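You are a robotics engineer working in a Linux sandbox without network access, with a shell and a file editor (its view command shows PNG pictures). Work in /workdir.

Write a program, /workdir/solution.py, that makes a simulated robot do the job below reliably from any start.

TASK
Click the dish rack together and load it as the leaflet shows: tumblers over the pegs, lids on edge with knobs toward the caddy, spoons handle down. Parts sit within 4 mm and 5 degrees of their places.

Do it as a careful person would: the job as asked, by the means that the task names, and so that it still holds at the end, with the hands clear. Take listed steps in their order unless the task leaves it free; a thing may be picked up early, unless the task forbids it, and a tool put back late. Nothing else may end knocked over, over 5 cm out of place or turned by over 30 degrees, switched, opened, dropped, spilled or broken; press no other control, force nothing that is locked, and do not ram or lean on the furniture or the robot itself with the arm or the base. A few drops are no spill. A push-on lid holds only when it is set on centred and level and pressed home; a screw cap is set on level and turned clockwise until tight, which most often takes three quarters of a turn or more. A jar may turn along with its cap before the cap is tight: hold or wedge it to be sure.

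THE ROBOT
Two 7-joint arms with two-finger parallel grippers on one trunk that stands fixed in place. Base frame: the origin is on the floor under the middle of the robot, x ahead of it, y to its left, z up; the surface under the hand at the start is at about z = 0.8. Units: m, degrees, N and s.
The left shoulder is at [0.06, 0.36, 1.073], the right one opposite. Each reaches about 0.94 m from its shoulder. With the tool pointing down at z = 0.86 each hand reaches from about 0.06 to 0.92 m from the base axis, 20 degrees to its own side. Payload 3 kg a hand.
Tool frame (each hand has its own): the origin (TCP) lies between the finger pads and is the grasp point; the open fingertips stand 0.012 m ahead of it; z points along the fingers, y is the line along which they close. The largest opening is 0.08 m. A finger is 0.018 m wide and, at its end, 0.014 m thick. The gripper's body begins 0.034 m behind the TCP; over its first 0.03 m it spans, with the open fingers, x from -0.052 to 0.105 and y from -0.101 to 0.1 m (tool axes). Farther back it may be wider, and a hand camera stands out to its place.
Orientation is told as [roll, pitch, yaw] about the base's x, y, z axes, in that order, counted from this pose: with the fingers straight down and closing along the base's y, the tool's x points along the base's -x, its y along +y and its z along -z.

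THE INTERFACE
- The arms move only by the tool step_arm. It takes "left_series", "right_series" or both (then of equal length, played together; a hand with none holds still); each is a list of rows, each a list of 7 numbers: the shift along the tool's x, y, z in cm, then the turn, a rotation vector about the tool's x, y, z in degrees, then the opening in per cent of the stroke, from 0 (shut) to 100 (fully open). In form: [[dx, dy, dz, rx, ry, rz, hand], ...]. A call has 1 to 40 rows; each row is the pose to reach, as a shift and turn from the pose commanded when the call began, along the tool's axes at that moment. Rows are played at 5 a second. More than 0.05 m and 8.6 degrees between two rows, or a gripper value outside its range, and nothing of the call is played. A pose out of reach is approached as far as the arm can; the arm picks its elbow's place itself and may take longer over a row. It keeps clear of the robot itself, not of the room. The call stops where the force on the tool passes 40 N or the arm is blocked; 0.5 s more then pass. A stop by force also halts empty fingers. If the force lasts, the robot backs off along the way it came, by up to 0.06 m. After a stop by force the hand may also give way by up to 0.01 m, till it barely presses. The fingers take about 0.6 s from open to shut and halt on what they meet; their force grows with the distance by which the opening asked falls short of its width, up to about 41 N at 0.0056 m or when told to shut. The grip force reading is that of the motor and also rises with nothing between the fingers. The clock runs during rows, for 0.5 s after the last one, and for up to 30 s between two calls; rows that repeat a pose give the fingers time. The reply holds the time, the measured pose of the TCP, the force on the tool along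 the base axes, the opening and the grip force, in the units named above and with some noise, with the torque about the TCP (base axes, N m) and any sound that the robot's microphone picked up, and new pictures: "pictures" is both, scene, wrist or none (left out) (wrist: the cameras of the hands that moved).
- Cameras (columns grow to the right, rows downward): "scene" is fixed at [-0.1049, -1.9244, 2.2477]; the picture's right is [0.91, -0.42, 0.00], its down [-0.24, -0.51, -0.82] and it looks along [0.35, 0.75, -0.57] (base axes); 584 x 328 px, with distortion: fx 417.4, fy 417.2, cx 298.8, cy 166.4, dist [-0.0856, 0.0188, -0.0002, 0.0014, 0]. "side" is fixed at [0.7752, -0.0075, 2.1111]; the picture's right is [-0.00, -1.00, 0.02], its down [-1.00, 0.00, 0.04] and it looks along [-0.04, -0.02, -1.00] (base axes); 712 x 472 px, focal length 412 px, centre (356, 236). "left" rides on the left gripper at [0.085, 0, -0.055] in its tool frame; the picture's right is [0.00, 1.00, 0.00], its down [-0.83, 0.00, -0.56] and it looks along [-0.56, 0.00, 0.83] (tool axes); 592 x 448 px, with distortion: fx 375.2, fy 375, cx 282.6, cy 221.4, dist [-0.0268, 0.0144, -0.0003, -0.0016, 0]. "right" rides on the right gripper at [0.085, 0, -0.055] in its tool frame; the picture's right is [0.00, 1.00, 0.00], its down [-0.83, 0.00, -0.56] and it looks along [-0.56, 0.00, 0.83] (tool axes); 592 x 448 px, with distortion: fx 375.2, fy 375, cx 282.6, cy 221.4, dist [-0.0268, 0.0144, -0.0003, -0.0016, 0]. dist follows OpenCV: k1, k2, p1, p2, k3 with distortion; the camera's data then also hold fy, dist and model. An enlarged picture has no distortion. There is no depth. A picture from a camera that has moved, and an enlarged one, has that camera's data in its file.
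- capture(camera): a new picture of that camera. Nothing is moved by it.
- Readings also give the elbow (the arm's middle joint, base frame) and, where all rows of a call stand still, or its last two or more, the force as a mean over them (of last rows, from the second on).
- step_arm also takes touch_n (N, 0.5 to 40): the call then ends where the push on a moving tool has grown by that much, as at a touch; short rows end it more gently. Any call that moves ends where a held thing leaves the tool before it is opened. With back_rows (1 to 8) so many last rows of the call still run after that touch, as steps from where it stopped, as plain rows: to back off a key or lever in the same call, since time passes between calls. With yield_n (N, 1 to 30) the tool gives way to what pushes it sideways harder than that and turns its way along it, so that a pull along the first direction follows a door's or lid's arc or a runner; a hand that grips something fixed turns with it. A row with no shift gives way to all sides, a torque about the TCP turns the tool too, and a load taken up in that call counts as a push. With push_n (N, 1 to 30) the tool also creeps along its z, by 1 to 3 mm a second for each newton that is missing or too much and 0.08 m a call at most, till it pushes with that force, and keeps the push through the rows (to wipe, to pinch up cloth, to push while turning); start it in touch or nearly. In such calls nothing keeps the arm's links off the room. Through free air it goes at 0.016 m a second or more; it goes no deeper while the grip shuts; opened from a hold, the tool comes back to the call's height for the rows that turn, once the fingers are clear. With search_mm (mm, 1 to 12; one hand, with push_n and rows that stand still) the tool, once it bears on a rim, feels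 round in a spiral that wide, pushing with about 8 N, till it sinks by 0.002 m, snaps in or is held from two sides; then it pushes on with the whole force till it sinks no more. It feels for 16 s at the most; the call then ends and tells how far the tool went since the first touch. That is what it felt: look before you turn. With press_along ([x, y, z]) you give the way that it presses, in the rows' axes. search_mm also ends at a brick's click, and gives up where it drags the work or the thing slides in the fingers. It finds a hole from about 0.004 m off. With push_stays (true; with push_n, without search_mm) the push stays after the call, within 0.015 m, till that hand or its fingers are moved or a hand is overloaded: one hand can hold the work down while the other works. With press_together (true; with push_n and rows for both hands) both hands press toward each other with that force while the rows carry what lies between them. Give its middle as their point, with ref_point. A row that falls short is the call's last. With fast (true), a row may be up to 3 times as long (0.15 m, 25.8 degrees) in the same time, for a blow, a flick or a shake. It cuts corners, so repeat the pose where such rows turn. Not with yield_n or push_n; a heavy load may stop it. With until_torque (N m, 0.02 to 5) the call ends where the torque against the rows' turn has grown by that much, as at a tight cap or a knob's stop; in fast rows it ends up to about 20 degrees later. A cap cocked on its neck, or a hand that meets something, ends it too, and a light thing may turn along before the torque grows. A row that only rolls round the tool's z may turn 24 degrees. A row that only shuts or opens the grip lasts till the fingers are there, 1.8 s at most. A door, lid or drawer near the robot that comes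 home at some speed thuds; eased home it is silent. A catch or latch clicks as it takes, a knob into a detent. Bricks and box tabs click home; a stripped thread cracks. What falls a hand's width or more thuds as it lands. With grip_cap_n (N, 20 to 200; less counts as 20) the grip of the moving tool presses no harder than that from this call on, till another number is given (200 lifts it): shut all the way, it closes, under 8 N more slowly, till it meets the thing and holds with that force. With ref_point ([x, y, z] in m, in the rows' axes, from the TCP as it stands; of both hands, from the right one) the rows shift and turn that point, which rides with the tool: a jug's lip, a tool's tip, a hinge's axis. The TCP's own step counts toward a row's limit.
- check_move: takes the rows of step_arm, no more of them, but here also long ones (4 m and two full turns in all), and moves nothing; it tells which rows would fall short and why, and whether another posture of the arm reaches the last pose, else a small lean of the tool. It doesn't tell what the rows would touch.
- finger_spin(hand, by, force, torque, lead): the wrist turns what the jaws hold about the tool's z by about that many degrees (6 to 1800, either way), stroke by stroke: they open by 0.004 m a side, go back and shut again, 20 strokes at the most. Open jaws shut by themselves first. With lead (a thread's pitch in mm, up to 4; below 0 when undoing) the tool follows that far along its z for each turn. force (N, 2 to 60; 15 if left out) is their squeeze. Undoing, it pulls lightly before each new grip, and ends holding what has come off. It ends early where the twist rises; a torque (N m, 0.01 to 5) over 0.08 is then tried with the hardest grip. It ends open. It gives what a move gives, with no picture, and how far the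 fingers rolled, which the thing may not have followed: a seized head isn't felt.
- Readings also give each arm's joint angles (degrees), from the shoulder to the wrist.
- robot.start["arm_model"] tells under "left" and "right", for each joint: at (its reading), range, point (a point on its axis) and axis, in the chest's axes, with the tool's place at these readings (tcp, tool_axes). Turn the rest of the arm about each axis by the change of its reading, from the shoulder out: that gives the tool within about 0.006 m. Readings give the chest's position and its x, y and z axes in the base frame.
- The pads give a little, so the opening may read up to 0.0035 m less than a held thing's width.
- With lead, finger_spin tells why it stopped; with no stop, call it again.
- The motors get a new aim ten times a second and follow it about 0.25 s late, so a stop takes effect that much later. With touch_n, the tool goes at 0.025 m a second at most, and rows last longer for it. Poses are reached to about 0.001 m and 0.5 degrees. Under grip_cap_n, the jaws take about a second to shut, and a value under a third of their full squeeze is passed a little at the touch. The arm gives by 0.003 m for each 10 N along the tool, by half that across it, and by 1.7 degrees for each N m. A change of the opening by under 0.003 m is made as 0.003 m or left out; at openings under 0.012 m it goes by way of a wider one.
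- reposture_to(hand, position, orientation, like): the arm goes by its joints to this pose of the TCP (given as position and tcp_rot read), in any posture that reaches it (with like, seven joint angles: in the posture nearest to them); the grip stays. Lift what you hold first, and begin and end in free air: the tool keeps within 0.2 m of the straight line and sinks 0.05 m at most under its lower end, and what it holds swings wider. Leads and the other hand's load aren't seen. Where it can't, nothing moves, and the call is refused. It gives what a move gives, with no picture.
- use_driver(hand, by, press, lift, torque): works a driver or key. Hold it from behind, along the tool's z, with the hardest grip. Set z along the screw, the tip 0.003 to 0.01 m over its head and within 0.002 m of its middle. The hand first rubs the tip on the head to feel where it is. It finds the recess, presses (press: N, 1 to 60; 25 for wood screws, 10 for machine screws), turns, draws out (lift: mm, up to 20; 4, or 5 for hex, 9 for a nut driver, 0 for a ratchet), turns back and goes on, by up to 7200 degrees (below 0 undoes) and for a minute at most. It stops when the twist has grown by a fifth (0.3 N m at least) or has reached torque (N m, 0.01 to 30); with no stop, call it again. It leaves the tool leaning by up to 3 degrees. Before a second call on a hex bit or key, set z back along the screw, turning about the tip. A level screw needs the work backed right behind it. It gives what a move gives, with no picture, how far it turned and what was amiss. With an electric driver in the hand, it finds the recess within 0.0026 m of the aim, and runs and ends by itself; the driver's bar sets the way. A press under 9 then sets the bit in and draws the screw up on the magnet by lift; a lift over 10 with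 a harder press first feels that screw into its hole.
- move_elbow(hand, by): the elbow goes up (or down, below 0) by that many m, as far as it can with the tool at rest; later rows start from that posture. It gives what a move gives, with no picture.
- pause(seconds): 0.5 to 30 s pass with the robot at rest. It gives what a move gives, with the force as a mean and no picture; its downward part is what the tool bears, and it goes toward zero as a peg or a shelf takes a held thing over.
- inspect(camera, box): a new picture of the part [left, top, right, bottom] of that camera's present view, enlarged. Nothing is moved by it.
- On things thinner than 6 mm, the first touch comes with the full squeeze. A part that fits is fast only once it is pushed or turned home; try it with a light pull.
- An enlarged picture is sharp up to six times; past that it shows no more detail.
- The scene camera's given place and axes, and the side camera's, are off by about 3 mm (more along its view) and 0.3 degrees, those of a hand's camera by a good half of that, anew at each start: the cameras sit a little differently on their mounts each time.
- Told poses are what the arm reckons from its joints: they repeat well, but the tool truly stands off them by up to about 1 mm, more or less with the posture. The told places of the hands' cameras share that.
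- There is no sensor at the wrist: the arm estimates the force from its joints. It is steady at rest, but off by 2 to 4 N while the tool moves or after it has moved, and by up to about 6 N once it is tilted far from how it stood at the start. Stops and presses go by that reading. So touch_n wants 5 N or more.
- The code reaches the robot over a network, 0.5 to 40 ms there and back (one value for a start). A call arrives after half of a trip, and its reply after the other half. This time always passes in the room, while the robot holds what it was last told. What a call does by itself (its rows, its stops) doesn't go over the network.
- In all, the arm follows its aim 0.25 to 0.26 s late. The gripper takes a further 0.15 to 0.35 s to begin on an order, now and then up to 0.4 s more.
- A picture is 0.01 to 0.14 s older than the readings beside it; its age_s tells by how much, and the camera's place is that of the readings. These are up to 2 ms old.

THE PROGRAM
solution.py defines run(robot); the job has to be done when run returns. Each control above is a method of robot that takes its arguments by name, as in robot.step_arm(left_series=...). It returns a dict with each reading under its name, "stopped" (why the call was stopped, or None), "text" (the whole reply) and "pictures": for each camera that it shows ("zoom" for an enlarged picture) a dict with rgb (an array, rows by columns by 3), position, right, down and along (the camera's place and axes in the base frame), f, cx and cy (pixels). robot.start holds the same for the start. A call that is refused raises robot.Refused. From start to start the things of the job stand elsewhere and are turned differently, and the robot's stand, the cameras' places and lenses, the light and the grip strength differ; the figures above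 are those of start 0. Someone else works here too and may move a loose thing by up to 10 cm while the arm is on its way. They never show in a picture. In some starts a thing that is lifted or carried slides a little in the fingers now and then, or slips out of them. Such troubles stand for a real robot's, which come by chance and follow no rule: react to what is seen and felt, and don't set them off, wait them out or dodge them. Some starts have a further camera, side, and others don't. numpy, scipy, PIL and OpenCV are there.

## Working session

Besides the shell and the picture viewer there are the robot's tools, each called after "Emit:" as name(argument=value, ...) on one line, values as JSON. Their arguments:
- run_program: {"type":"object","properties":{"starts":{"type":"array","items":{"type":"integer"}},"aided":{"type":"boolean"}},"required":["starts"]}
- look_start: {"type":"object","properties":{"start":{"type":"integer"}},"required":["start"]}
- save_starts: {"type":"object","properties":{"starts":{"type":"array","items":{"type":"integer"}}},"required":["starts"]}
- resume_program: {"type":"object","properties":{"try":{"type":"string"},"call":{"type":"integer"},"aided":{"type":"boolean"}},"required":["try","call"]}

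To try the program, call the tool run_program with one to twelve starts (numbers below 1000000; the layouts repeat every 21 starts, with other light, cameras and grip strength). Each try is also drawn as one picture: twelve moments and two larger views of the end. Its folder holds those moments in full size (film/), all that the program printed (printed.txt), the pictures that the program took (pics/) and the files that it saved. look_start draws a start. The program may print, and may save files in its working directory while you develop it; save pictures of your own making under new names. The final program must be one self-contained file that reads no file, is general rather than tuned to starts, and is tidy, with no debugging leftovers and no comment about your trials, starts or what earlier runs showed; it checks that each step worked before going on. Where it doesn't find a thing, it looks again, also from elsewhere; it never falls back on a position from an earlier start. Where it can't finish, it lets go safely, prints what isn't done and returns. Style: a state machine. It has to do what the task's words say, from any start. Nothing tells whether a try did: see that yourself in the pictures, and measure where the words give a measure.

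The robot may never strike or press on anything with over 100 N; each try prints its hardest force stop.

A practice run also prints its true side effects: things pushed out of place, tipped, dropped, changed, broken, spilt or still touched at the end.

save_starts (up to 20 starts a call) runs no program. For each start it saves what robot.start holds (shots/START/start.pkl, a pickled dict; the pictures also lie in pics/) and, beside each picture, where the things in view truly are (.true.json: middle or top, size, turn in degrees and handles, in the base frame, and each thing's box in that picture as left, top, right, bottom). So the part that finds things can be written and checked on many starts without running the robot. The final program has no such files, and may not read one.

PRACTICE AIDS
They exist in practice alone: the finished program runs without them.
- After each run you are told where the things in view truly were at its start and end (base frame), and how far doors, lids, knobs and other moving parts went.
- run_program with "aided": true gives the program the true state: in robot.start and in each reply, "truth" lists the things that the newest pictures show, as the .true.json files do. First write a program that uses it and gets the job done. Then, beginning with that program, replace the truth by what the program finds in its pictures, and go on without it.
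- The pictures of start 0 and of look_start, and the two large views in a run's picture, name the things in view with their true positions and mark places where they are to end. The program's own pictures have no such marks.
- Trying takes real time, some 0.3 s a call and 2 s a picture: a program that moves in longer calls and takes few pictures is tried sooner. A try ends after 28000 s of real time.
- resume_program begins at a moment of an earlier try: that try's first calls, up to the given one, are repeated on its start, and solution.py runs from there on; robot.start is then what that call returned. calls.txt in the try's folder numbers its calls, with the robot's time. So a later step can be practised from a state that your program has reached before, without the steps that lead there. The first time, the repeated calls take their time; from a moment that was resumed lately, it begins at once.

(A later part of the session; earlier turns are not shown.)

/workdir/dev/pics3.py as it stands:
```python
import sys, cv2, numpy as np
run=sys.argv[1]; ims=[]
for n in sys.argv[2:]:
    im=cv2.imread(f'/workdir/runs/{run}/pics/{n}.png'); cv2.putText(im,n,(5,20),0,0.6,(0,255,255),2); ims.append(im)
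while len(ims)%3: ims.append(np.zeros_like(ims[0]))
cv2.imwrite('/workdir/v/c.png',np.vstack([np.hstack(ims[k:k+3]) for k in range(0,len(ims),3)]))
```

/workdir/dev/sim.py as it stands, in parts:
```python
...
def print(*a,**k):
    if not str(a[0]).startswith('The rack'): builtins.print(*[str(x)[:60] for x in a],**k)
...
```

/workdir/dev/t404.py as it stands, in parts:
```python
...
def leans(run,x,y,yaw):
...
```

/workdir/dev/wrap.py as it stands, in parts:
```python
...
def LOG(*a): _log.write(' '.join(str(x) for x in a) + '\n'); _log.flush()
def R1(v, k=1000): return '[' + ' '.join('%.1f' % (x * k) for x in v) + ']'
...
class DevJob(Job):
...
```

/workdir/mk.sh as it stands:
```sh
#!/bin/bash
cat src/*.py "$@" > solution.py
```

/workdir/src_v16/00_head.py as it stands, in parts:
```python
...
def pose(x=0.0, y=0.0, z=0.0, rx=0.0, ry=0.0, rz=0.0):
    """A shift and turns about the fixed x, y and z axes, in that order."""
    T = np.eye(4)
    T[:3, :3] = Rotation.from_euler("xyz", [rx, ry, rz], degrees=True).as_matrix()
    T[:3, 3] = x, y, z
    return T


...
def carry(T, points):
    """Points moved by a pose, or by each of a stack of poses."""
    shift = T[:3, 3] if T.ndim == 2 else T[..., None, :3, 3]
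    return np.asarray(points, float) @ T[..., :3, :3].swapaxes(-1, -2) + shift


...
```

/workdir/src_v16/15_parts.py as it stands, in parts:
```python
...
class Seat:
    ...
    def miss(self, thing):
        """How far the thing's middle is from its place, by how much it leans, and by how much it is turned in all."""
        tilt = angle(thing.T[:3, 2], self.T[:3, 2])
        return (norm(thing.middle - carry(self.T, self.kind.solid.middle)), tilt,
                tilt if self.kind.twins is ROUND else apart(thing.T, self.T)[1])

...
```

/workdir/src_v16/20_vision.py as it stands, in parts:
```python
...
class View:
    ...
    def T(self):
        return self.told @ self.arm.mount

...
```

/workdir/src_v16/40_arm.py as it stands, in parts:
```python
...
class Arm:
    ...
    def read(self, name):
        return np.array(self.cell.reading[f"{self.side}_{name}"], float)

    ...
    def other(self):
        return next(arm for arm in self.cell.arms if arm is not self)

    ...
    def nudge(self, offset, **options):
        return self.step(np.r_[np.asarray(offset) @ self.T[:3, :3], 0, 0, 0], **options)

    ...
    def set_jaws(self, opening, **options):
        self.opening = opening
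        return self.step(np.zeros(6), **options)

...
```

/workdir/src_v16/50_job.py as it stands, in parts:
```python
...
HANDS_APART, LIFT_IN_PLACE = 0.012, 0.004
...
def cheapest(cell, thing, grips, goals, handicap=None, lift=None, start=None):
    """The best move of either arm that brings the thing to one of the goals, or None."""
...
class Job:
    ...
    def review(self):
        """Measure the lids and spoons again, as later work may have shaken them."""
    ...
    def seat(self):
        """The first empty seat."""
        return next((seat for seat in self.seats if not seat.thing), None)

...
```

```bash
cd /workdir && ./mk.sh && cmp solution.py sol_v16.py; grep -n -A22 'STATE align' runs/070_start392/log.txt | cut -c1-230 | head -75
```

```text
61:STATE align lid 4
62-  #456 t=640.8 l repo p=[0.6545, -0.0157, 1.1802] r=[-0.1, -35.7, -60.1] F=[1.5, 0.9, 0.6] w=0.0797
63-    fit@457 align small lid [-0.5 -0.6 1.5] [-0.6 -0.8 1.1] s=0.69 n=62 | basket [-0.9 1.9 0.4] [0.0 -0.1 -0.2] s=0.81 n=74
64-    fit@457 align small lid [0.4 -0.6 1.6] [-0.6 3.1 1.2] s=0.68 n=62 | basket [-0.9 1.9 0.4] [0.0 -0.1 -0.2] s=0.81 n=74
65-    fit@457 align small lid [-1.8 -0.6 1.4] [-0.5 -4.4 1.0] s=0.70 n=65 | basket [-0.9 1.9 0.4] [0.0 -0.1 -0.2] s=0.81 n=74
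66-    fit@457 align small lid [0.3 -0.4 -2.8] [0.6 0.5 1.0] s=0.28 n=25 | basket [-0.8 1.9 0.4] [0.0 -0.1 -0.1] s=0.79 n=72
67-    fit@457 align small lid [-1.5 -0.5 2.4] [-0.5 -4.4 0.6] s=0.38 n=25 | basket [-0.8 1.9 0.4] [0.0 -0.1 -0.1] s=0.80 n=73
68-    fit@457 align small lid [-0.0 -0.1 0.3] [0.0 -0.3 0.2] s=0.67 n=62 | basket [-0.9 1.9 0.4] [0.0 -0.1 -0.2] s=0.81 n=74
69-  #459 t=644.4 r step p=[0.7484, -0.1845, 1.1262] r=[-6.5, -16.0, -1.9] F=[-1.3, 2.7, -1.9] w=0.0046
70-    fit@460 align small lid [-0.3 -0.1 0.5] [-0.1 -0.3 0.1] s=0.64 n=54 | basket [0.0 0.1 0.1] [-0.1 0.0 -0.0] s=0.82 n=73
71-    fit@460 align small lid [1.1 -0.0 0.5] [-0.1 3.4 0.2] s=0.65 n=55 | basket [0.0 0.1 0.1] [-0.1 0.0 -0.0] s=0.82 n=74
72-    fit@460 align small lid [-1.4 -0.1 0.4] [-0.1 -4.1 0.0] s=0.65 n=53 | basket [0.0 0.1 0.2] [-0.1 0.0 -0.0] s=0.82 n=74
73-    fit@460 align small lid [0.4 -0.5 -2.4] [0.3 2.4 1.3] s=0.39 n=21 | basket [0.0 0.1 0.1] [-0.1 0.0 -0.0] s=0.82 n=74
74-    fit@460 align small lid [-0.5 -0.0 3.1] [0.4 -2.4 -0.1] s=0.35 n=15 | basket [0.0 0.1 0.2] [-0.1 0.0 -0.0] s=0.80 n=72
75-    fit@460 align small lid [-0.0 -0.0 0.1] [0.0 -0.0 0.0] s=0.66 n=57 | basket [0.0 0.1 0.1] [-0.1 0.0 -0.0] s=0.82 n=74
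76-  #462 t=647.7 r step p=[0.7485, -0.1848, 1.1255] r=[-6.4, -14.9, -1.9] F=[-1.4, 1.8, -1.8] w=0.0046
77-STATE insert lid 4
78-  #465 t=650.1 r step p=[0.748, -0.1838, 1.0801] r=[-6.4, -15.7, -1.9] F=[-0.9, 3.0, 1.0] w=0.0046
79-STATE release lid 4
80-  #468 t=651.3 r step p=[0.7481, -0.184, 1.0803] r=[-6.4, -15.4, -2.3] F=[-1.9, 1.6, 0.0] w=0.0216
81-  #469 t=652.9 r step p=[0.7485, -0.1838, 1.1801] r=[-6.4, -15.4, -2.3] F=[-2.8, 1.7, -2.8] w=0.0216
82-  #470 t=654.2 r step p=[0.7484, -0.1838, 1.18] r=[-6.4, -15.4, -2.3] F=[-2.7, 1.5, -2.3] w=0.0799
83-STATE check lid 4
--
108:STATE align lid 4
109-  #496 t=694.4 l repo p=[0.654, -0.0117, 1.1814] r=[0.0, -35.6, -59.8] F=[2.7, 0.8, 1.1] w=0.0797
110-    fit@497 align small lid [-0.5 -0.2 1.9] [-0.8 0.2 1.0] s=0.65 n=59 | basket [0.2 0.2 -0.2] [-0.0 -0.0 -0.2] s=0.77 n=71
111-    fit@497 align small lid [0.9 -0.2 1.9] [-0.9 3.8 1.1] s=0.63 n=54 | basket [0.2 0.2 -0.2] [-0.0 0.0 -0.2] s=0.77 n=71
112-    fit@497 align small lid [-1.5 -0.2 1.7] [-0.8 -3.5 0.9] s=0.64 n=55 | basket [0.2 0.2 -0.2] [-0.0 0.0 -0.2] s=0.78 n=71
113-    fit@497 align small lid [0.4 -0.0 -2.8] [0.2 0.7 1.0] s=0.26 n=22 | basket [0.3 0.2 -0.2] [-0.0 0.0 -0.2] s=0.77 n=71
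114-    fit@497 align small lid [-2.5 -0.3 0.9] [-1.0 -6.7 0.7] s=0.66 n=62 | basket [0.2 0.2 -0.1] [-0.0 0.0 -0.2] s=0.78 n=71
115-    fit@497 align small lid [-0.1 -0.1 0.2] [-0.0 -0.1 0.1] s=0.65 n=62 | basket [0.2 0.2 -0.2] [-0.0 -0.0 -0.2] s=0.77 n=71
116-  #499 t=698.1 r step p=[0.7501, -0.1846, 1.1257] r=[-6.5, -15.0, -1.8] F=[-2.6, 1.7, -0.1] w=0.0046
117-    fit@500 align small lid [0.0 -0.0 0.1] [-0.2 -0.1 -0.2] s=0.63 n=54 | basket [0.1 0.2 0.6] [-0.0 0.0 -0.0] s=0.82 n=75
118-    fit@500 align small lid [1.4 0.0 0.2] [-0.2 3.6 -0.0] s=0.63 n=56 | basket [0.1 0.2 0.6] [-0.0 0.0 -0.0] s=0.82 n=74
119-    fit@500 align small lid [-1.2 -0.0 0.1] [-0.2 -3.9 -0.2] s=0.61 n=51 | basket [0.1 0.2 0.6] [-0.0 0.0 -0.0] s=0.82 n=75
120-    fit@500 align small lid [0.5 -0.5 -2.5] [0.1 1.9 1.0] s=0.35 n=25 | basket [0.1 0.2 0.6] [-0.0 0.0 -0.0] s=0.82 n=74
121-    fit@500 align small lid [-0.7 -0.0 2.8] [0.4 -3.1 -0.2] s=0.43 n=30 | basket [0.1 0.2 0.7] [-0.0 0.0 -0.0] s=0.83 n=75
122-    fit@500 align small lid [-0.1 -0.0 -0.0] [-0.0 0.1 -0.0] s=0.63 n=55 | basket [0.1 0.2 0.6] [-0.0 0.0 -0.0] s=0.83 n=75
123-  #502 t=701.4 r step p=[0.7502, -0.1845, 1.1271] r=[-6.8, -15.8, -1.7] F=[-1.9, 2.7, -2.0] w=0.0046
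124-STATE insert lid 4
125-  #505 t=703.9 r step p=[0.7504, -0.1842, 1.08] r=[-6.7, -15.3, -2.3] F=[-1.9, 3.4, 0.7] w=0.0046
126-STATE release lid 4
127-  #508 t=704.9 r step p=[0.7498, -0.1845, 1.0802] r=[-6.7, -15.0, -2.3] F=[-0.4, 3.0, -1.4] w=0.0206
128-  #509 t=706.2 r step p=[0.7499, -0.184, 1.1801] r=[-6.7, -15.0, -2.3] F=[-2.4, 2.4, -2.5] w=0.0206
129-  #510 t=707.8 r step p=[0.7499, -0.1838, 1.18] r=[-6.7, -15.0, -2.3] F=[-2.3, 1.6, -2.0] w=0.0799
130-STATE check lid 4
--
155:STATE align lid 4
156-  #536 t=747.2 l repo p=[0.6538, -0.0126, 1.181] r=[0.2, -35.9, -60.0] F=[0.8, 0.3, 0.8] w=0.0797
157-    fit@537 align small lid [-0.4 -0.3 0.4] [-0.7 0.0 1.2] s=0.68 n=63 | basket [-0.1 0.1 0.2] [-0.0 0.0 -0.1] s=0.81 n=73
158-    fit@537 align small lid [0.5 -0.3 0.6] [-0.7 3.9 1.4] s=0.66 n=60 | basket [-0.1 0.1 0.1] [-0.0 0.0 -0.1] s=0.81 n=74
159-    fit@537 align small lid [-1.8 -0.3 0.3] [-0.7 -3.5 1.1] s=0.68 n=63 | basket [-0.1 0.1 0.2] [-0.0 0.0 -0.1] s=0.81 n=73
160-    fit@537 align small lid [1.3 -0.1 -3.3] [-0.4 1.1 -0.3] s=0.32 n=27 | basket [-0.0 0.1 0.1] [-0.0 0.0 -0.1] s=0.80 n=72
161-    fit@537 align small lid [-1.9 -0.3 0.3] [-0.5 -4.6 1.1] s=0.37 n=18 | basket [0.0 0.1 0.1] [-0.0 0.1 -0.0] s=0.81 n=73
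162-    fit@537 align small lid [0.0 -0.1 0.3] [0.0 -0.4 0.2] s=0.66 n=61 | basket [-0.1 0.1 0.1] [-0.0 0.0 -0.1] s=0.81 n=74
163-  #539 t=750.5 r step p=[0.7505, -0.1837, 1.1251] r=[-6.5, -14.9, -2.1] F=[-0.8, 2.4, -0.5] w=0.0048
164-    fit@540 align small lid [0.1 0.2 0.0] [-0.1 0.0 0.1] s=0.62 n=54 | basket [-0.2 -0.0 0.2] [-0.0 0.0 0.0] s=0.80 n=72
165-    fit@540 align small lid [1.4 0.3 0.0] [-0.1 3.7 0.1] s=0.63 n=56 | basket [-0.2 -0.0 0.2] [-0.0 0.0 0.0] s=0.80 n=71
166-    fit@540 align small lid [-1.3 0.2 0.0] [-0.1 -3.5 -0.0] s=0.63 n=55 | basket [-0.2 -0.0 0.2] [-0.0 0.0 0.0] s=0.80 n=72
167-    fit@540 align small lid [1.2 -0.1 -3.0] [-0.7 1.3 -0.0] s=0.37 n=26 | basket [-0.2 -0.0 0.2] [-0.0 0.1 0.0] s=0.79 n=71
168-    fit@540 align small lid [-0.9 0.2 2.9] [0.5 -3.3 0.1] s=0.41 n=30 | basket [-0.2 -0.0 0.2] [-0.0 0.0 0.0] s=0.80 n=72
169-    fit@540 align small lid [0.2 0.0 0.0] [0.0 -0.2 0.0] s=0.62 n=54 | basket [-0.2 -0.0 0.2] [-0.0 0.0 0.0] s=0.80 n=72
170-  #542 t=754.0 r step p=[0.751, -0.1847, 1.1247] r=[-7.0, -15.1, -2.0] F=[-1.8, 3.5, -0.5] w=0.0048
171-STATE insert lid 4
172-  #545 t=756.5 r step p=[0.7498, -0.1847, 1.0792] r=[-6.4, -14.9, -2.1] F=[-3.1, 2.3, 1.1] w=0.0048
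173-STATE release lid 4
174-  #548 t=757.7 r step p=[0.7497, -0.1855, 1.0787] r=[-6.7, -14.5, -2.1] F=[-2.5, 2.1, -1.4] w=0.0209
175-  #549 t=759.0 r step p=[0.7499, -0.1854, 1.1783] r=[-6.6, -14.4, -2.1] F=[-1.4, 2.6, 0.5] w=0.0209
176-  #550 t=760.7 r step p=[0.7499, -0.1854, 1.1787] r=[-6.7, -14.5, -2.1] F=[-1.6, 2.6, -0.4] w=0.0799
177-STATE check lid 4
```

```bash
cd /workdir && cat > dev/e61.py <<'EOF'

RESUME = '/workdir/dev/state0420.pkl'
def true_lid(job, seat, t):
    b = [x for x in t if 'basket' in x['name']]; ls = [x for x in t if 'lid' in x['name']]
    if not b or not ls: return '?'
    x = min(ls, key=lambda x: norm(np.array(x['centre']) - seat.T[:3, 3]))
    d = carry(inv(pose(*b[0]['centre'][:2], 0, rz=b[0]['yaw'] - 180)), np.array(x['centre'])) - (0, seat.offset[1, 3] - 0.019, 0)
    return f"[x{d[0]*1000:.0f} ahead{-d[1]*1000:.1f} z{d[2]*1000-1000:.0f} lean{x['tilt']-90}]"
def cycle(job, seat, grips, down, ahead, back):
    c = job.cell; foot = seat.offset[2, 3] - 0.031
    seat.entries = [pose(0, -foot - down / 1000, ahead / 1000, rx=-back) @ pose(y=foot)]
    thing = seat.thing
    move = cheapest(c, thing, getattr(seat.kind, grips), [seat.T @ seat.entries[0]], seat.handicap, LIFT_IN_PLACE, thing.T)
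    if not move: print(seat.name, grips, 'no move'); return
    job.move, job.entry = replace(move, in_place=True), inv(seat.T) @ move.end
    job.parks = False; seat.thing = None; job.jams = 0; job.in_doubt = False; job.head = ''
    state = job.approach; out = []
    while state.__name__ != 'choose':
        name = state.__name__; f0 = move.arm.read('force'); state = state()
        if name == 'insert': out += [R1(move.arm.read('force') - f0, 1), 'STOP' * bool(c.reading['stopped']), true_lid(job, seat, c.robot.capture(camera=move.arm.other.side)['truth'])]
    print(seat.name, grips, down, ahead, back, *out, '->', true_lid(job, seat, c.robot.truth), 'seen %.1f' % seat.miss(thing)[1])
    seat.thing = thing; job.move = None
def EXP(job):
    job.review()
    for grips, down, ahead, back in [(g, d, 3, 2) for d in (4, 1, 6, 3, 4) for g in ('spares', 'grips')]:
        cycle(job, job.seats[13], grips, down, ahead, back)
EOF
./mk.sh dev/wrap.py dev/e61.py
```

```text
(no output)
```

Emit:
resume_program(try="068_start392", call=420, aided=true)

```text
start 392: the program ran to its end; ended at 846 s after 174 calls; force stops 0; side effects: none; picture: runs/071_start392/film.png
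truly, at the start (base frame, m): rack base middle [0.807, -0.172, 0.829], turned -7.0 degrees; small tumbler middle [0.468, -0.446, 0.844], turned -91.0 degrees; small tumbler middle [0.467, -0.551, 0.844], turned -91.0 degrees; small tumbler middle [0.465, -0.656, 0.844], turned -91.0 degrees; small tumbler middle [0.563, -0.447, 0.844], turned -91.0 degrees; small tumbler middle [0.562, -0.552, 0.844], turned -91.0 degrees; small tumbler middle [0.56, -0.657, 0.844], turned -91.0 degrees; rack basket middle [0.868, 0.288, 0.837], turned -166.0 degrees; large washed lid middle [0.85, -0.49, 0.823], turned -180.0 degrees; large washed lid middle [0.856, -0.706, 0.823], turned 178.0 degrees; small washed lid middle [0.689, -0.489, 0.823], turned 93.0 degrees; small washed lid middle [0.693, -0.753, 0.823], turned -96.0 degrees; spoon caddy middle [0.547, 0.389, 0.842], turned -179.0 degrees; red-handled spoon middle [0.488, -0.022, 0.805], turned 82.0 degrees; red-handled spoon middle [0.534, -0.089, 0.805], turned 87.0 degrees; red-handled spoon middle [0.553, -0.149, 0.805], turned 94.0 degrees
truly, at the end (base frame, m): rack base middle [0.77, -0.119, 0.829], turned -4.0 degrees; small tumbler middle [0.818, -0.122, 0.854], turned 11.0 degrees; small tumbler middle [0.728, -0.016, 0.854], turned -79.0 degrees; small tumbler middle [0.716, -0.216, 0.854], turned 24.0 degrees; small tumbler middle [0.824, -0.022, 0.854], turned -155.0 degrees; small tumbler middle [0.811, -0.222, 0.854], turned -8.0 degrees; small tumbler middle [0.722, -0.116, 0.854], turned -65.0 degrees; rack basket middle [0.77, -0.12, 0.979], turned 176.0 degrees; large washed lid middle [0.778, 0.003, 1.04], turned 178.0 degrees; large washed lid middle [0.774, -0.066, 1.04], turned 177.0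 degrees; small washed lid middle [0.769, -0.136, 1.022], turned -7.0 degrees; small washed lid middle [0.764, -0.206, 1.023], turned 172.0 degrees; spoon caddy middle [0.547, 0.389, 0.842], turned -179.0 degrees; red-handled spoon middle [0.488, -0.022, 0.805], turned 82.0 degrees; red-handled spoon middle [0.534, -0.089, 0.805], turned 87.0 degrees; red-handled spoon middle [0.553, -0.149, 0.805], turned 94.0 degrees
lid 4 spares 4 3 2 [1.9 -0.1 6.1]  [x-0 ahead0.2 z25 lean-1] -> [x1 ahead3.1 z22 lean4] seen 3.7
lid 4 grips no move
lid 4 spares 1 3 2 [-1.0 1.2 -0.2]  [x-0 ahead1.2 z24 lean-1] -> [x1 ahead2.1 z23 lean2] seen 1.3
lid 4 grips no move
lid 4 spares 6 3 2 [2.9 0.5 2.2] STOP [x-0 ahead1.2 z24 lean0] -> [x1 ahead4.1 z21 lean7] seen 3.2
lid 4 grips no move
lid 4 spares 3 3 2 [-0.2 3.5 2.1]  [x1 ahead1.1 z24 lean0] -> [x1 ahead2.1 z23 lean2] seen 1.3
lid 4 grips no move
lid 4 spares 4 3 2 [1.8 0.2 5.6]  [x-0 ahead0.2 z24 lean-1] -> [x1 ahead2.1 z23 lean1] seen 0.9
lid 4 grips 4 3 2 [-2.4 2.6 3.1]  [x-0 ahead2.2 z23 lean2] -> [x0 ahead3.2 z23 lean2] seen 3.0
calls 594 sim 845.9 real 415
```

```bash
cd /workdir && python - <<'EOF'
s=open('dev/e61.py').read()
s=s[:s.index('def EXP')]+'''def EXP(job):
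    job.review()
    for k in range(5):
        for down, ahead, back in ((2, 1.5, -1.5), (2, 3, 0), (2, 1, -2.5)):
            cycle(job, job.seats[13], 'spares', down, ahead, back)
'''
open('dev/e62.py','w').write(s)
EOF
./mk.sh dev/wrap.py dev/e62.py
```

```text
(no output)
```

Emit:
resume_program(try="068_start392", call=420, aided=true)

```text
start 392: the program crashed; ended at 823 s after 166 calls; force stops 0; side effects: none; picture: runs/072_start392/film.png
truly, at the start (base frame, m): rack base middle [0.807, -0.172, 0.829], turned -7.0 degrees; small tumbler middle [0.468, -0.446, 0.844], turned -91.0 degrees; small tumbler middle [0.467, -0.551, 0.844], turned -91.0 degrees; small tumbler middle [0.465, -0.656, 0.844], turned -91.0 degrees; small tumbler middle [0.563, -0.447, 0.844], turned -91.0 degrees; small tumbler middle [0.562, -0.552, 0.844], turned -91.0 degrees; small tumbler middle [0.56, -0.657, 0.844], turned -91.0 degrees; rack basket middle [0.868, 0.288, 0.837], turned -166.0 degrees; large washed lid middle [0.85, -0.49, 0.823], turned -180.0 degrees; large washed lid middle [0.856, -0.706, 0.823], turned 178.0 degrees; small washed lid middle [0.689, -0.489, 0.823], turned 93.0 degrees; small washed lid middle [0.693, -0.753, 0.823], turned -96.0 degrees; spoon caddy middle [0.547, 0.389, 0.842], turned -179.0 degrees; red-handled spoon middle [0.488, -0.022, 0.805], turned 82.0 degrees; red-handled spoon middle [0.534, -0.089, 0.805], turned 87.0 degrees; red-handled spoon middle [0.553, -0.149, 0.805], turned 94.0 degrees
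truly, at the end (base frame, m): rack base middle [0.77, -0.119, 0.829], turned -4.0 degrees; small tumbler middle [0.818, -0.122, 0.854], turned 11.0 degrees; small tumbler middle [0.728, -0.016, 0.854], turned -79.0 degrees; small tumbler middle [0.716, -0.216, 0.854], turned 24.0 degrees; small tumbler middle [0.824, -0.022, 0.854], turned -155.0 degrees; small tumbler middle [0.811, -0.222, 0.854], turned -8.0 degrees; small tumbler middle [0.722, -0.116, 0.854], turned -65.0 degrees; rack basket middle [0.77, -0.12, 0.979], turned 176.0 degrees; large washed lid middle [0.778, 0.003, 1.04], turned 178.0 degrees; large washed lid middle [0.774, -0.066, 1.04], turned 177.0 degrees; small washed lid middle [0.769, -0.136, 1.022], turned -6.0 degrees; small washed lid middle [0.765, -0.207, 1.02], turned 168.0 degrees; spoon caddy middle [0.547, 0.389, 0.842], turned -179.0 degrees; red-handled spoon middle [0.488, -0.022, 0.805], turned 82.0 degrees; red-handled spoon middle [0.534, -0.089, 0.805], turned 87.0 degrees; red-handled spoon middle [0.553, -0.149, 0.805], turned 94.0 degrees
lid 4 spares 2 1.5 -1.5 [-0.8 1.2 2.6]  [x-0 ahead2.2 z23 lean3] -> [x1 ahead3.1 z22 lean5] seen 3.8
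lid 4 spares 2 3 0 [1.0 4.3 3.1]  [x-1 ahead2.3 z24 lean2] -> [x1 ahead4.1 z20 lean10] seen 9.6
lid 4 spares 2 1 -2.5 [-0.8 3.3 0.4]  [x1 ahead3.1 z22 lean4] -> [x1 ahead3.1 z21 lean6] seen 2.9
lid 4 spares 2 1.5 -1.5 [1.0 2.3 1.3]  [x-0 ahead2.2 z23 lean3] -> [x1 ahead3.1 z22 lean5] seen 4.7
lid 4 spares 2 3 0 [1.5 1.6 3.2]  [x-1 ahead2.3 z24 lean2] -> [x1 ahead3.1 z22 lean4] seen 3.6
#586 lid 4 Traceback (most recent call last):
  File "<frozen runpy>", line 203, in _run_module_as_main
  File "<frozen runpy>", line 88, in _run_code
  File "solution.py", line 2331, in run
    (EXP or DevJob.run)(job)
    ~~~~~~~~~~~~~~~~~~~^^^^^
  File "solution.py", line 2359, in EXP
    cycle(job, job.seats[13], 'spares', down, ahead, back)
    ~~~~~^^^^^^^^^^^^^^^^^^^^^^^^^^^^^^^^^^^^^^^^^^^^^^^^^
  File "solution.py", line 2351, in cycle
    name = state.__name__; f0 = move.arm.read('force'); state = state()
                                                                ~~~~~^^
  File "solution.py", line 2292, in state
    try: nxt = getattr(Job, name)(s)
               ~~~~~~~~~~~~~~~~~~^^^
  File "solution.py", line 1897, in grasp
    if arm.nudge((0, 0, height), pace=pace)["stopped"]:
       ~~~~~~~~~^^^^^^^^^^^^^^^^^^^^^^^^^^^
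  File "solution.py", line 1485, in nudge
    return self.step(np.r_[np.asarray(offset) @ self.T[:3, :3], 0, 0, 0], **options)
           ~~~~~~~~~^^^^^^^^^^^^^^^^^^^^^^^^^^^^^^^^^^^^^^^^^^^^^^^^^^^^^^^^^^^^^^^^
  File "solution.py", line 1479, in step
    return self.play(np.outer(np.minimum(np.arange(1, count + hold + 1) / count, 1), step), **options)
           ~~~~~~~~~^^^^^^^^^^^^^^^^^^^^^^^^^^^^^^^^^^^^^^^^^^^^^^^^^^^^^^^^^^^^^^^^^^^^^^^^^^^^^^^^^^
  File "solution.py", line 1475, in play
    return self.cell.call("step_arm", **{f"{self.side}_series": rows.tolist()}, pictures="none", **options)
           ~~~~~~~~~~~~~~^^^^^^^^^^^^^^^^^^^^^^^^^^^^^^^^^^^^^^^^^^^^^^^^^^^^^^^^^^^^^^^^^^^^^^^^^^^^^^^^^^
  File "solution.py", line 1204, in call
    raise Trouble(f"the {name} has left the hand")
<run_path>.Trouble: the small lid has left the hand
```

```bash
cd /workdir && python - <<'EOF'
s=open('dev/e61.py').read()
s=s[:s.index('def EXP')]+'''MODE = [None]
_release = DevJob.release
def release_(s):
    arm = s.move.arm; ws = []
    if MODE[0] == 'steps':
        for opening in np.arange(arm.width + 0.0035, s.move.leave.grip.opening - 0.003, 0.0032):
            arm.set_jaws(opening); ws.append(arm.width)
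    if MODE[0] == 'lower':
        ahead = s.seat.T[:3, 2]
        arm.set_jaws(arm.width + 0.0035); ws.append(arm.width)
        arm.nudge(-0.005 * ahead, pace=0.002)
        arm.set_jaws(arm.width + 0.008); ws.append(arm.width)
        arm.nudge(0.008 * ahead, pace=0.001)
    LOG('widths', R1(ws))
    return _release(s)
release_.__name__ = 'release'; DevJob.release = release_
def safe(job, seat, *a):
    thing = seat.thing
    try: cycle(job, seat, *a)
    except Trouble as e:
        print('trouble', e); arm = job.move.arm; arm.load = None; arm.set_jaws(0.021); arm.nudge((0, 0, 0.1), pace=0.02); arm.set_jaws(0.08)
        seat.thing = thing; thing.T = seat.T @ seat.leans[0]; job.move = None; job.review()
def EXP(job):
    job.review()
    for k in range(6):
        for MODE[0] in ('steps', 'lower'):
            print(MODE[0], end=' '); safe(job, job.seats[13], 'spares', 1, 3, 2)
'''
open('dev/e63.py','w').write(s)
EOF
./mk.sh dev/wrap.py dev/e63.py
```

```text
(no output)
```

Emit:
resume_program(try="068_start392", call=420, aided=true)

```text
start 392: the program ran to its end; ended at 1131 s after 383 calls; force stops 0; side effects: none; picture: runs/073_start392/film.png
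truly, at the start (base frame, m): rack base middle [0.807, -0.172, 0.829], turned -7.0 degrees; small tumbler middle [0.468, -0.446, 0.844], turned -91.0 degrees; small tumbler middle [0.467, -0.551, 0.844], turned -91.0 degrees; small tumbler middle [0.465, -0.656, 0.844], turned -91.0 degrees; small tumbler middle [0.563, -0.447, 0.844], turned -91.0 degrees; small tumbler middle [0.562, -0.552, 0.844], turned -91.0 degrees; small tumbler middle [0.56, -0.657, 0.844], turned -91.0 degrees; rack basket middle [0.868, 0.288, 0.837], turned -166.0 degrees; large washed lid middle [0.85, -0.49, 0.823], turned -180.0 degrees; large washed lid middle [0.856, -0.706, 0.823], turned 178.0 degrees; small washed lid middle [0.689, -0.489, 0.823], turned 93.0 degrees; small washed lid middle [0.693, -0.753, 0.823], turned -96.0 degrees; spoon caddy middle [0.547, 0.389, 0.842], turned -179.0 degrees; red-handled spoon middle [0.488, -0.022, 0.805], turned 82.0 degrees; red-handled spoon middle [0.534, -0.089, 0.805], turned 87.0 degrees; red-handled spoon middle [0.553, -0.149, 0.805], turned 94.0 degrees
truly, at the end (base frame, m): rack base middle [0.77, -0.119, 0.829], turned -4.0 degrees; small tumbler middle [0.818, -0.122, 0.854], turned 11.0 degrees; small tumbler middle [0.728, -0.016, 0.854], turned -79.0 degrees; small tumbler middle [0.716, -0.217, 0.854], turned 24.0 degrees; small tumbler middle [0.824, -0.022, 0.854], turned -155.0 degrees; small tumbler middle [0.811, -0.222, 0.854], turned -8.0 degrees; small tumbler middle [0.722, -0.116, 0.854], turned -65.0 degrees; rack basket middle [0.77, -0.12, 0.979], turned 176.0 degrees; large washed lid middle [0.778, 0.003, 1.04], turned 178.0 degrees; large washed lid middle [0.774, -0.066, 1.04], turned 177.0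 degrees; small washed lid middle [0.769, -0.136, 1.022], turned -8.0 degrees; small washed lid middle [0.765, -0.205, 1.023], turned 174.0 degrees; spoon caddy middle [0.547, 0.389, 0.842], turned -179.0 degrees; red-handled spoon middle [0.488, -0.022, 0.805], turned 82.0 degrees; red-handled spoon middle [0.534, -0.089, 0.805], turned 87.0 degrees; red-handled spoon middle [0.553, -0.149, 0.805], turned 94.0 degrees
steps lid 4 spares 1 3 2 [-0.5 2.8 1.7]  [x-1 ahead0.3 z25 lean-1] -> [x1 ahead3.1 z23 lean2] seen 1.7
lower lid 4 spares 1 3 2 [1.4 1.4 2.7]  [x-1 ahead1.3 z25 lean0] -> [x1 ahead3.1 z23 lean2] seen 1.9
steps lid 4 spares 1 3 2 [0.7 1.0 2.0]  [x-0 ahead1.2 z24 lean0] -> [x1 ahead3.1 z22 lean3] seen 2.7
lower lid 4 spares 1 3 2 [-0.2 4.1 -1.8]  [x-0 ahead1.2 z25 lean0] -> [x1 ahead2.1 z23 lean2] seen 1.3
steps lid 4 spares 1 3 2 [-2.3 2.4 0.0]  [x-0 ahead1.2 z24 lean0] -> [x1 ahead3.1 z22 lean3] seen 2.5
lower lid 4 spares 1 3 2 [0.6 -0.7 3.2]  [x-1 ahead1.3 z25 lean0] -> [x1 ahead3.1 z22 lean2] seen 2.0
steps lid 4 spares 1 3 2 [0.6 0.5 3.8]  [x-1 ahead0.3 z25 lean-1] -> [x1 ahead3.1 z22 lean3] seen 2.3
lower lid 4 spares 1 3 2 [1.3 3.0 1.0]  [x-0 ahead1.2 z24 lean0] -> [x1 ahead2.1 z23 lean2] seen 1.6
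steps lid 4 spares 1 3 2 [2.5 -0.4 1.8]  [x-0 ahead1.2 z25 lean-1] -> [x1 ahead2.1 z23 lean1] seen 0.7
lower lid 4 spares 1 3 2 [2.0 0.2 2.9]  [x-1 ahead0.3 z25 lean-1] -> [x1 ahead3.1 z22 lean3] seen 2.7
steps lid 4 spares 1 3 2 [-0.2 2.1 3.0]  [x-1 ahead1.3 z25 lean-1] -> [x1 ahead3.1 z23 lean2] seen 2.1
lower lid 4 spares 1 3 2 [0.9 1.0 -0.1]  [x-1 ahead0.3 z25 lean-1] -> [x1 ahead2.1 z23 lean2] seen 1.9
calls 803 sim 1130.9 real 866
```

```bash
cd /workdir && ./mk.sh && cmp solution.py sol_v16.py; grep -n 'def \|^class ' src/20_vision.py; sed -n '/^def fit(/,/^class Scan/p' src/20_vision.py | head -120; sed -n '/def find_fallen/,$p' src/20_vision.py
```

```text
13:class View:
16:    def __init__(self, picture, arm, balls):
34:    def T(self):
37:    def local(self, points):
40:    def pixels(self, local):
51:    def project(self, points):
54:    def fill(self, image, local, value):
58:    def lookup(self, image, uv):
62:    def sees(self, points, things=()):
72:    def layer(self, mix):
77:    def tones(self):
83:def sample(image, uv):
88:def outline(view, pieces, T, others, spacing=3.0):
120:def edge_offsets(image, uv, normals, reach):
138:class Guess:
144:    def __post_init__(self):
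148:    def move(self, step):
153:class Match:
164:    def proof(self):
168:def fit(views, guesses, others=(), exact=None, reach=0.006):
223:def settle(views, thing, others, slack, exact=None):
236:class Plan:
239:    def __init__(self, grain, low=(0.36, -0.92), high=(1.2, 0.66)):
243:    def locate(self, view, height):
252:    def redraw(self, view, image):
257:def grain_matches(plan, first, second):
278:def calibrate(views, arms):
307:def balance(views, arms):
322:def ground(things, spots):
332:def probes(kind, rest):
345:class Scan:
348:    def __init__(self, views, known=(), low=(0.38, -0.79), high=(1.12, 0.57)):
356:    def explain(self, thing):
360:    def blank(self, thing):
375:    def share(self, stuff, level):
390:    def candidates(self, kind, rest):
412:    def tumbled(self, kind, rest, spot):
423:        def score(T):
449:    def refit(self, kind, fall, T):
461:    def ribbing(self, thing):
471:    def find_fallen(self, kind, fall, spot):
489:    def confirm(self, things):
497:    def floor(self, T):
502:    def free(self, thing):
505:    def find(self, kind, count):
531:    def patch(self, stuff, zone=True):
537:    def find_furnishings(self):
def fit(views, guesses, others=(), exact=None, reach=0.006):
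    """Find how the guessed things must move for their marks to lie on the edges in the pictures.

    Every view but the exact one may be a little off as a whole, the more so if it is the other arm's.
    """
    movers = guesses + [Guess([], (0,) * 6 if view is exact else VIEW_SLACK if exact is None or view.arm is exact.arm
                              else OTHER_ARM_SLACK, guesses[0].frame) for view in views]
    others = [other for other in others if all(other not in guess.things for guess in guesses)]
    sigma = np.concatenate([np.r_[mover.slack[:3], np.radians(mover.slack[3:])] for mover in movers]) + 1e-7
    offset = np.zeros((len(movers), 6))
    layer = functools.cache(View.layer)
    for reach in reach / 2 ** np.arange(round(math.log2(reach / 0.0004))):
        moves = [np.array([mover.move(now + step) for step in 1e-5 * np.eye(7, 6, -1)])
                 for mover, now in zip(movers, offset)]
        parts = [(g, thing.T, Thing(thing.kind, moves[g][0] @ thing.T))
                 for g, guess in enumerate(guesses) for thing in guess.things]
        rows, facts, swelling = [], [], []
        for (g, guessed, thing), (v, view) in itertools.product(parts, enumerate(views, len(guesses))):
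            screens = others + thing.screens + [other for _, _, other in parts if other is not thing]
            T = moves[v][0] @ thing.T
            for pieces, stuff in thing.kind.marks:
                points, normals = outline(view, pieces, T, screens)
                if len(points) < 6:
                    continue
                local = view.local(carry(T, points))
                uv, zoom = view.pixels(local), view.focal[0] / np.median(local[:, 2])
                span = float(np.clip(reach * zoom, 2.5, 20))
                miss, strength = edge_offsets(layer(view, stuff.edge), uv, normals, span)
                row = np.zeros((len(miss), len(movers), 6))
                for k, nudged in ((g, moves[v][0] @ moves[g][1:] @ guessed), (v, moves[v][1:] @ thing.T)):
                    row[:, k] = ((view.project(carry(nudged, points)) - uv) * normals).sum(2).T * 1e5
                rows.append(row.reshape(len(miss), -1))
                facts.append(np.broadcast_arrays(miss, np.clip(strength / 0.04 - 0.3, 0, 1), span / 3.5, g))
                swelling.append(0.2 + 0.0002 * zoom)
        if not rows:
            return [Match(np.eye(4)) for _ in guesses]
        miss, weight, scale, owner = np.hstack(facts)
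        J = np.c_[np.vstack(rows), np.repeat(np.eye(len(rows)), [len(row) for row in rows], 0)]
        stiffness = np.r_[sigma, swelling] ** -2
        pull = stiffness * np.r_[offset.ravel(), np.zeros(len(rows))]
        step = np.zeros(J.shape[1])
        for _ in range(8):
            w = 0.1 * weight / (scale ** 2 + (miss - J @ step) ** 2)
            step = np.linalg.solve(J.T * w @ J + np.diag(stiffness), J.T * w @ miss - pull)
        offset = offset + step[:offset.size].reshape(-1, 6)
    borne = weight * (np.abs(miss - J @ step) < 1.4 * scale)
    matches = []
    for g, guess in enumerate(guesses):
        level = unit(J[owner == g, 6 * g:6 * g + 3]) @ guess.frame[:2, :3].T
        shares = eigvalsh(level.T * borne[owner == g] @ level, level.T @ level + np.eye(2))
        support = borne[owner == g].sum() / max(len(level), 1)
        matches.append(Match(guess.move(offset[g]), support, shares[0], len(level)))
    return matches


def settle(views, thing, others, slack, exact=None):
    """Fit a thing that stands level or, if that is borne out clearly better, lies aslant as on the mat's edge."""
    match, = fit(views, [Guess([thing], slack)], others, exact)
    if match.support < 0.8:
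        aslant, = fit(views, [Guess([thing], ASLANT_SLACK)], others, exact)
        sunk = not thing.fallen and (thing.middle - carry(aslant.move, thing.middle))[2] > 0.003
        if aslant.support > match.support + 0.1 and not sunk:
            return aslant
    return match


# ---------------------------------------------------------------- the table seen from above

class Plan:
    """A grid over the table, in which pictures are redrawn as if seen from straight above."""

    def __init__(self, grain, low=(0.36, -0.92), high=(1.2, 0.66)):
        self.grain, self.low = grain, np.array(low)
        self.xy = np.stack(np.meshgrid(*(np.arange(a, b, grain) for a, b in zip(low, high)), indexing="ij"), -1)

    def locate(self, view, height):
        """The pixels of the grid's points at a height, and which of them the view sees steeply enough."""
        points = np.dstack([self.xy, np.full(self.xy.shape[:2], TABLE + height)])
        seen = view.T[2, 3] - TABLE > 0.6 * norm(points - view.T[:3, 3], axis=-1)
        uv = np.zeros(self.xy.shape, np.float32)
        uv[seen] = view.project(points[seen])
        seen[seen] = view.sees(points[seen])
        return uv, seen

    def redraw(self, view, image):
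        uv, seen = self.locate(view, 0.0)
        return sample(image, uv), seen


def grain_matches(plan, first, second):
    """Places where a patch of the table's grain lies in two redrawn pictures."""
    (a, seen_a), (b, seen_b) = first, second
    both = cv2.erode((seen_a & seen_b).astype(np.uint8), np.ones((37, 37)), borderValue=0)
    pairs = []
    for i, j in np.argwhere(both[::28, ::28]) * 28:
        score = cv2.matchTemplate(b[i - 18:i + 19, j - 18:j + 19], a[i - 11:i + 12, j - 11:j + 12],
                                  cv2.TM_CCOEFF_NORMED)
        u, v = np.unravel_index(score.argmax(), score.shape)
        if score[u, v] > 0.75 and 0 < u < 14 and 0 < v < 14:
            peak = score[u - 1:u + 2, v - 1:v + 2]
            slope = np.array([peak[2, 1] - peak[0, 1], peak[1, 2] - peak[1, 0]]) / 2
            skew = (peak[0, 2] + peak[2, 0] - peak[0, 0] - peak[2, 2]) / 4
            bend = np.array([[2 * peak[1, 1] - peak[0, 1] - peak[2, 1], skew],
                             [skew, 2 * peak[1, 1] - peak[1, 0] - peak[1, 2]]])
            if np.linalg.eigvalsh(bend)[0] > 0.04:
                shift = np.linalg.solve(bend, slope) + (u - 7, v - 7)
                pairs.append((plan.xy[i, j], plan.xy[i, j] + plan.grain * shift))
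    return np.array(pairs).reshape(-1, 2, 2)


def calibrate(views, arms):
    """Correct the cameras' mounts so that all pictures agree on where the table's grain lies."""
    plan = Plan(0.0012)
    drawn = [plan.redraw(view, view.layer(BLACK.edge)) for view in views]
    unknowns = 6 * (len(arms) + len(views))
    rows, misses = [np.zeros((0, unknowns))], [np.zeros(0)]
    for a, b in itertools.combinations(range(len(views)), 2):
        pairs = grain_matches(plan, drawn[a], drawn[b])
        J = np.zeros((len(pairs), 2, unknowns))
        for k, spots, sign in ((a, pairs[:, 0], 1), (b, pairs[:, 1], -1)):
    def find_fallen(self, kind, fall, spot):
        """Add a thing that lies anyhow, and tell whether there is one.

        The best fits are also tried flipped over. A flip may hide a mark, so at last the most evidence found wins.
        """
        middle = pose(*kind.solid.skin.mean(0))
        flips = [middle @ pose(rx=rx, ry=ry) @ inv(middle) for rx, ry in ((0, 0), (180, 0), (0, 180))]
        poses = [T for _, T in self.candidates(kind, fall)] if fall.yaws else self.tumbled(kind, fall, spot)
        for count in (24, 12, 6):
            fitted = [self.refit(kind, fall, T) for T in kind.distinct(poses)[:count]]
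            fitted.sort(key=lambda entry: -entry[0])
            poses = [thing.T @ flip for *_, thing in fitted for flip in flips]
        if not fitted or fitted[0][0] <= fall.proof:
            return False
        fitted = [fitted[0], *(self.refit(kind, fall, T) for T in poses[1:3])]
        self.explain(max(fitted, key=lambda entry: (entry[0] - 0.25) * entry[1] + 100 * self.ribbing(entry[2]))[2])
        return True

    def confirm(self, things):
        """Add those of the things that the pictures still show where they were."""
        for thing in things:
            match = settle(self.views, thing, [*self.known, *things], LYING_SLACK)
            thing.T = match.move @ thing.T
            if match.support > max(thing.kind.proof, 0.65) and self.free(thing):
                self.explain(thing)

    def floor(self, T):
        """The height of the mat if the pose lies over it."""
        spots = [carry(inv(thing.T), T[:3, 3]) * (1, 1, 0) for thing in self.known if thing.kind is MAT]
        return 0.004 if any(MAT.solid.distance(spot[None], 0.01)[0] < 0.0001 for spot in spots) else 0.0

    def free(self, thing):
        return not any(thing.doubles(other) for other in self.known)

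    def find(self, kind, count):
        """Add up to count further things of a kind whose colours and contours the pictures bear out."""
        if not count:
            return
        holders = [] if kind.steady else [thing.T for thing in self.known if thing.kind is HOLDER]
        candidates = [(score, Thing(kind, raised(T, self.floor(T))))
                      for rest in kind.rests for score, T in self.candidates(kind, rest)
                      if all(apart(T, holder)[0] < 0.2 for holder in holders)]
        candidates = (pair for pair in sorted(candidates, key=lambda pair: -pair[0]) if self.free(pair[1]))
        fitted = []
        for score, thing in itertools.islice(candidates, count + 5 * len(kind.rests)):
            for _ in range(3):
                match, = fit(self.views, [Guess([thing], LYING_SLACK)], self.known, reach=0.016)
                before, thing.T = thing.T, match.move @ thing.T
                if np.less(apart(before, thing.T), (0.008, 3)).all():
                    break
            if 0.3 < match.support < 0.8:
                match = settle(self.views, thing, self.known, LYING_SLACK)
                thing.T = match.move @ thing.T
            if match.proof > kind.proof:
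                fitted.append((match.support + 1.5 * score, thing))
        for _, thing in sorted(fitted, key=lambda pair: -pair[0]):
            if count and self.free(thing):
                self.explain(thing)
                count -= 1

    def patch(self, stuff, zone=True):
        """The points of the largest patch of a stuff on the table, if it is at least as large as a hand."""
        _, labels, stats, _ = cv2.connectedComponentsWithStats(np.uint8((self.share(stuff, 0)[0] > 0.45) & zone))
        areas = np.r_[0.02, stats[1:, cv2.CC_STAT_AREA] * self.plan.grain ** 2]
        return self.plan.xy[(labels == areas.argmax()) & (labels > 0)]

    def find_furnishings(self):
        """The mat, as the rectangle round the blue patch, and the leaflet, by the left end of its lower edge."""
        blue = self.patch(BLUE)
        pale = self.patch(STEEL, (self.plan.xy[..., 0] > 0.93) & (np.abs(self.plan.xy[..., 1] + 0.4) < 0.42))
        if len(blue) and len(pale):
            middle, _, turn = cv2.minAreaRect(blue.astype(np.float32))
            self.explain(Thing(MAT, pose(*middle, TABLE, rz=wrap(turn, 90))))
            front = np.percentile(pale[:, 0], 2)
            self.explain(Thing(STAND, pose(front, pale[pale[:, 0] < front + 0.05, 1].max(), TABLE)))
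```

```bash
cd /workdir && cat > dev/surv.py <<'EOF'
# where a run has surveys (six or more pictures of one hand in a row) and what follows
import sys,glob,os
for run in sys.argv[1:]:
    names=sorted((os.path.basename(p)[:-4] for p in glob.glob(f'/workdir/runs/{run}/pics/*.png') if 'scene' not in p and 'side' not in p),key=lambda n:int(n.split('_')[0]))
    k=14
    while k<len(names)-6:
        if all('left' in n for n in names[k:k+6]):
            j=k
            while j<len(names) and 'left' in names[j]: j+=1
            e=j+(j-k if j-k<9 else 8)
            print(run,'survey',names[k],'..',names[min(e,len(names))-1],'next',*[n.replace('_right','r').replace('_left','l') for n in names[e:e+12]]); k=e
        else: k+=1
EOF
python dev/surv.py 068_start399 067_start381 068_start390 068_start398 068_start392 067_start378 067_start382 067_start383
```

```text
068_start399 survey 041_left .. 104_right next 115r 116l 118r 119l 134r 135l 139l 141l 150l 151r 153l 154r
068_start399 survey 303_left .. 362_right next 363l 365r 366l 372r 373l 378r 380r 389r 390l 392r 393l 400r
068_start399 survey 419_left .. 444_right next 446r 448r 452r 454r 465r 466l 468r 469l 475r 476l 481r 483r
068_start399 survey 654_left .. 688_right next 693r 695r 705r 706l 708r 709l 715r 716l 721l 723l 732l 738l
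067_start381 survey 148_left .. 180_right next 182r 188r 190r 200r 201l 204r 205l 211r 212l 217r 219r 229r
067_start381 survey 659_left .. 694_right next 699r 701r 712r 713l 715r 716l 722r 723l 730r 732r 743r 744l
068_start390 survey 562_left .. 596_right next 602r 604r 614r 615l 617r 618l 624r 625l 631r 633r 644r 645l
068_start398 survey 305_left .. 361_left next 369l 370r 372l 373r 380l 381r 384r 386r 394r 395l 398r 399l
068_start398 survey 661_left .. 687_right next 689r 691r 696r 698r 711r 712l 714r 715l 721r 722l 728l 730l
068_start398 survey 722_left .. 755_right next 757r 761r 763r 772r 778r 782r 784r 796r 797l 799r 800l 806r
068_start392 survey 626_left .. 656_right next 658r 662r 664r 675r 676l 678r 679l 686r 687l 693r 695r 705r
068_start392 survey 826_left .. 861_right next 866r 868r 881r 882l 884r 885l 891r 892l 898l 900l 904r 906r
067_start378 survey 041_left .. 106_right next 116r 117l 120r 121l 137r 138l 142l 144l 153l 154r 156l 157r
067_start378 survey 217_left .. 243_right next 245r 247r 252r 254r 264r 265l 267r 268l 275r 276l 280r 282r
067_start378 survey 360_left .. 418_right next 419l 421r 422l 428r 429l 433r 436r 445r 446l 448r 449l 455r
067_start378 survey 602_left .. 636_right next 640r 642r 653r 654l 656r 657l 663r 664l 667r 669r 679r 680l
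067_start382 survey 182_left .. 214_right next 216r 221r 223r 233r 234l 236l 237r 239l 240r 251l 252r 254l
067_start382 survey 372_left .. 444_left next 452l 453r 455l 456r 462l 463r 467r 469r 478r 479l 481r 482l
067_start382 survey 717_left .. 750_right next 754r 756r 768r 769l 771r 772l 778r 779l 785r 787r 798l 800l
067_start382 survey 798_left .. 833_right next 838r 840r 852r 853l 855r 856l 862r 863l 869l 871l 875r 877r
067_start383 survey 039_left .. 099_right next 110r 111l 113r 114l 130r 131l 135r 137r 146r 147l 149r 150l
067_start383 survey 177_left .. 209_right next 211r 216r 218r 225l 228l 230l 232l 234l 236l 239l 244r 246r
067_start383 survey 225_left .. 257_right next 259r 263r 265r 273r 274l 276r 277l 284r 285l 289r 291r 301r
067_start383 survey 397_left .. 456_right next 457l 460r 461l 467r 468l 472r 474r 484r 485l 487r 488l 494r
067_start383 survey 667_left .. 701_right next 706r 708r 718r 719l 721r 722l 728r 729l 732r 734r 743r 744l
```

```bash
cd /workdir && python dev/pics3.py 068_start399 693_right 695_right 705_right 721_left 723_left 706_left; ls runs/068_start399/pics/*.png | sed 's/.*\///;s/.png//' | sort -n | awk -F_ '$1>600' | tr '\n' ' '
```

```text
601_right 602_left 608_right 610_right 620_right 621_left 623_right 624_left 630_right 631_left 638_right 640_right 654_left 656_left 658_left 660_left 662_left 664_left 666_left 669_left 673_right 675_right 677_right 679_right 681_right 683_right 686_right 688_right 693_right 695_right 705_right 706_left 708_right 709_left 715_right 716_left 721_left 723_left 732_left 738_left 743_right 745_right 755_right 756_left 758_right 759_left 766_right 767_left 772_left 774_left 778_right 780_right 
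```

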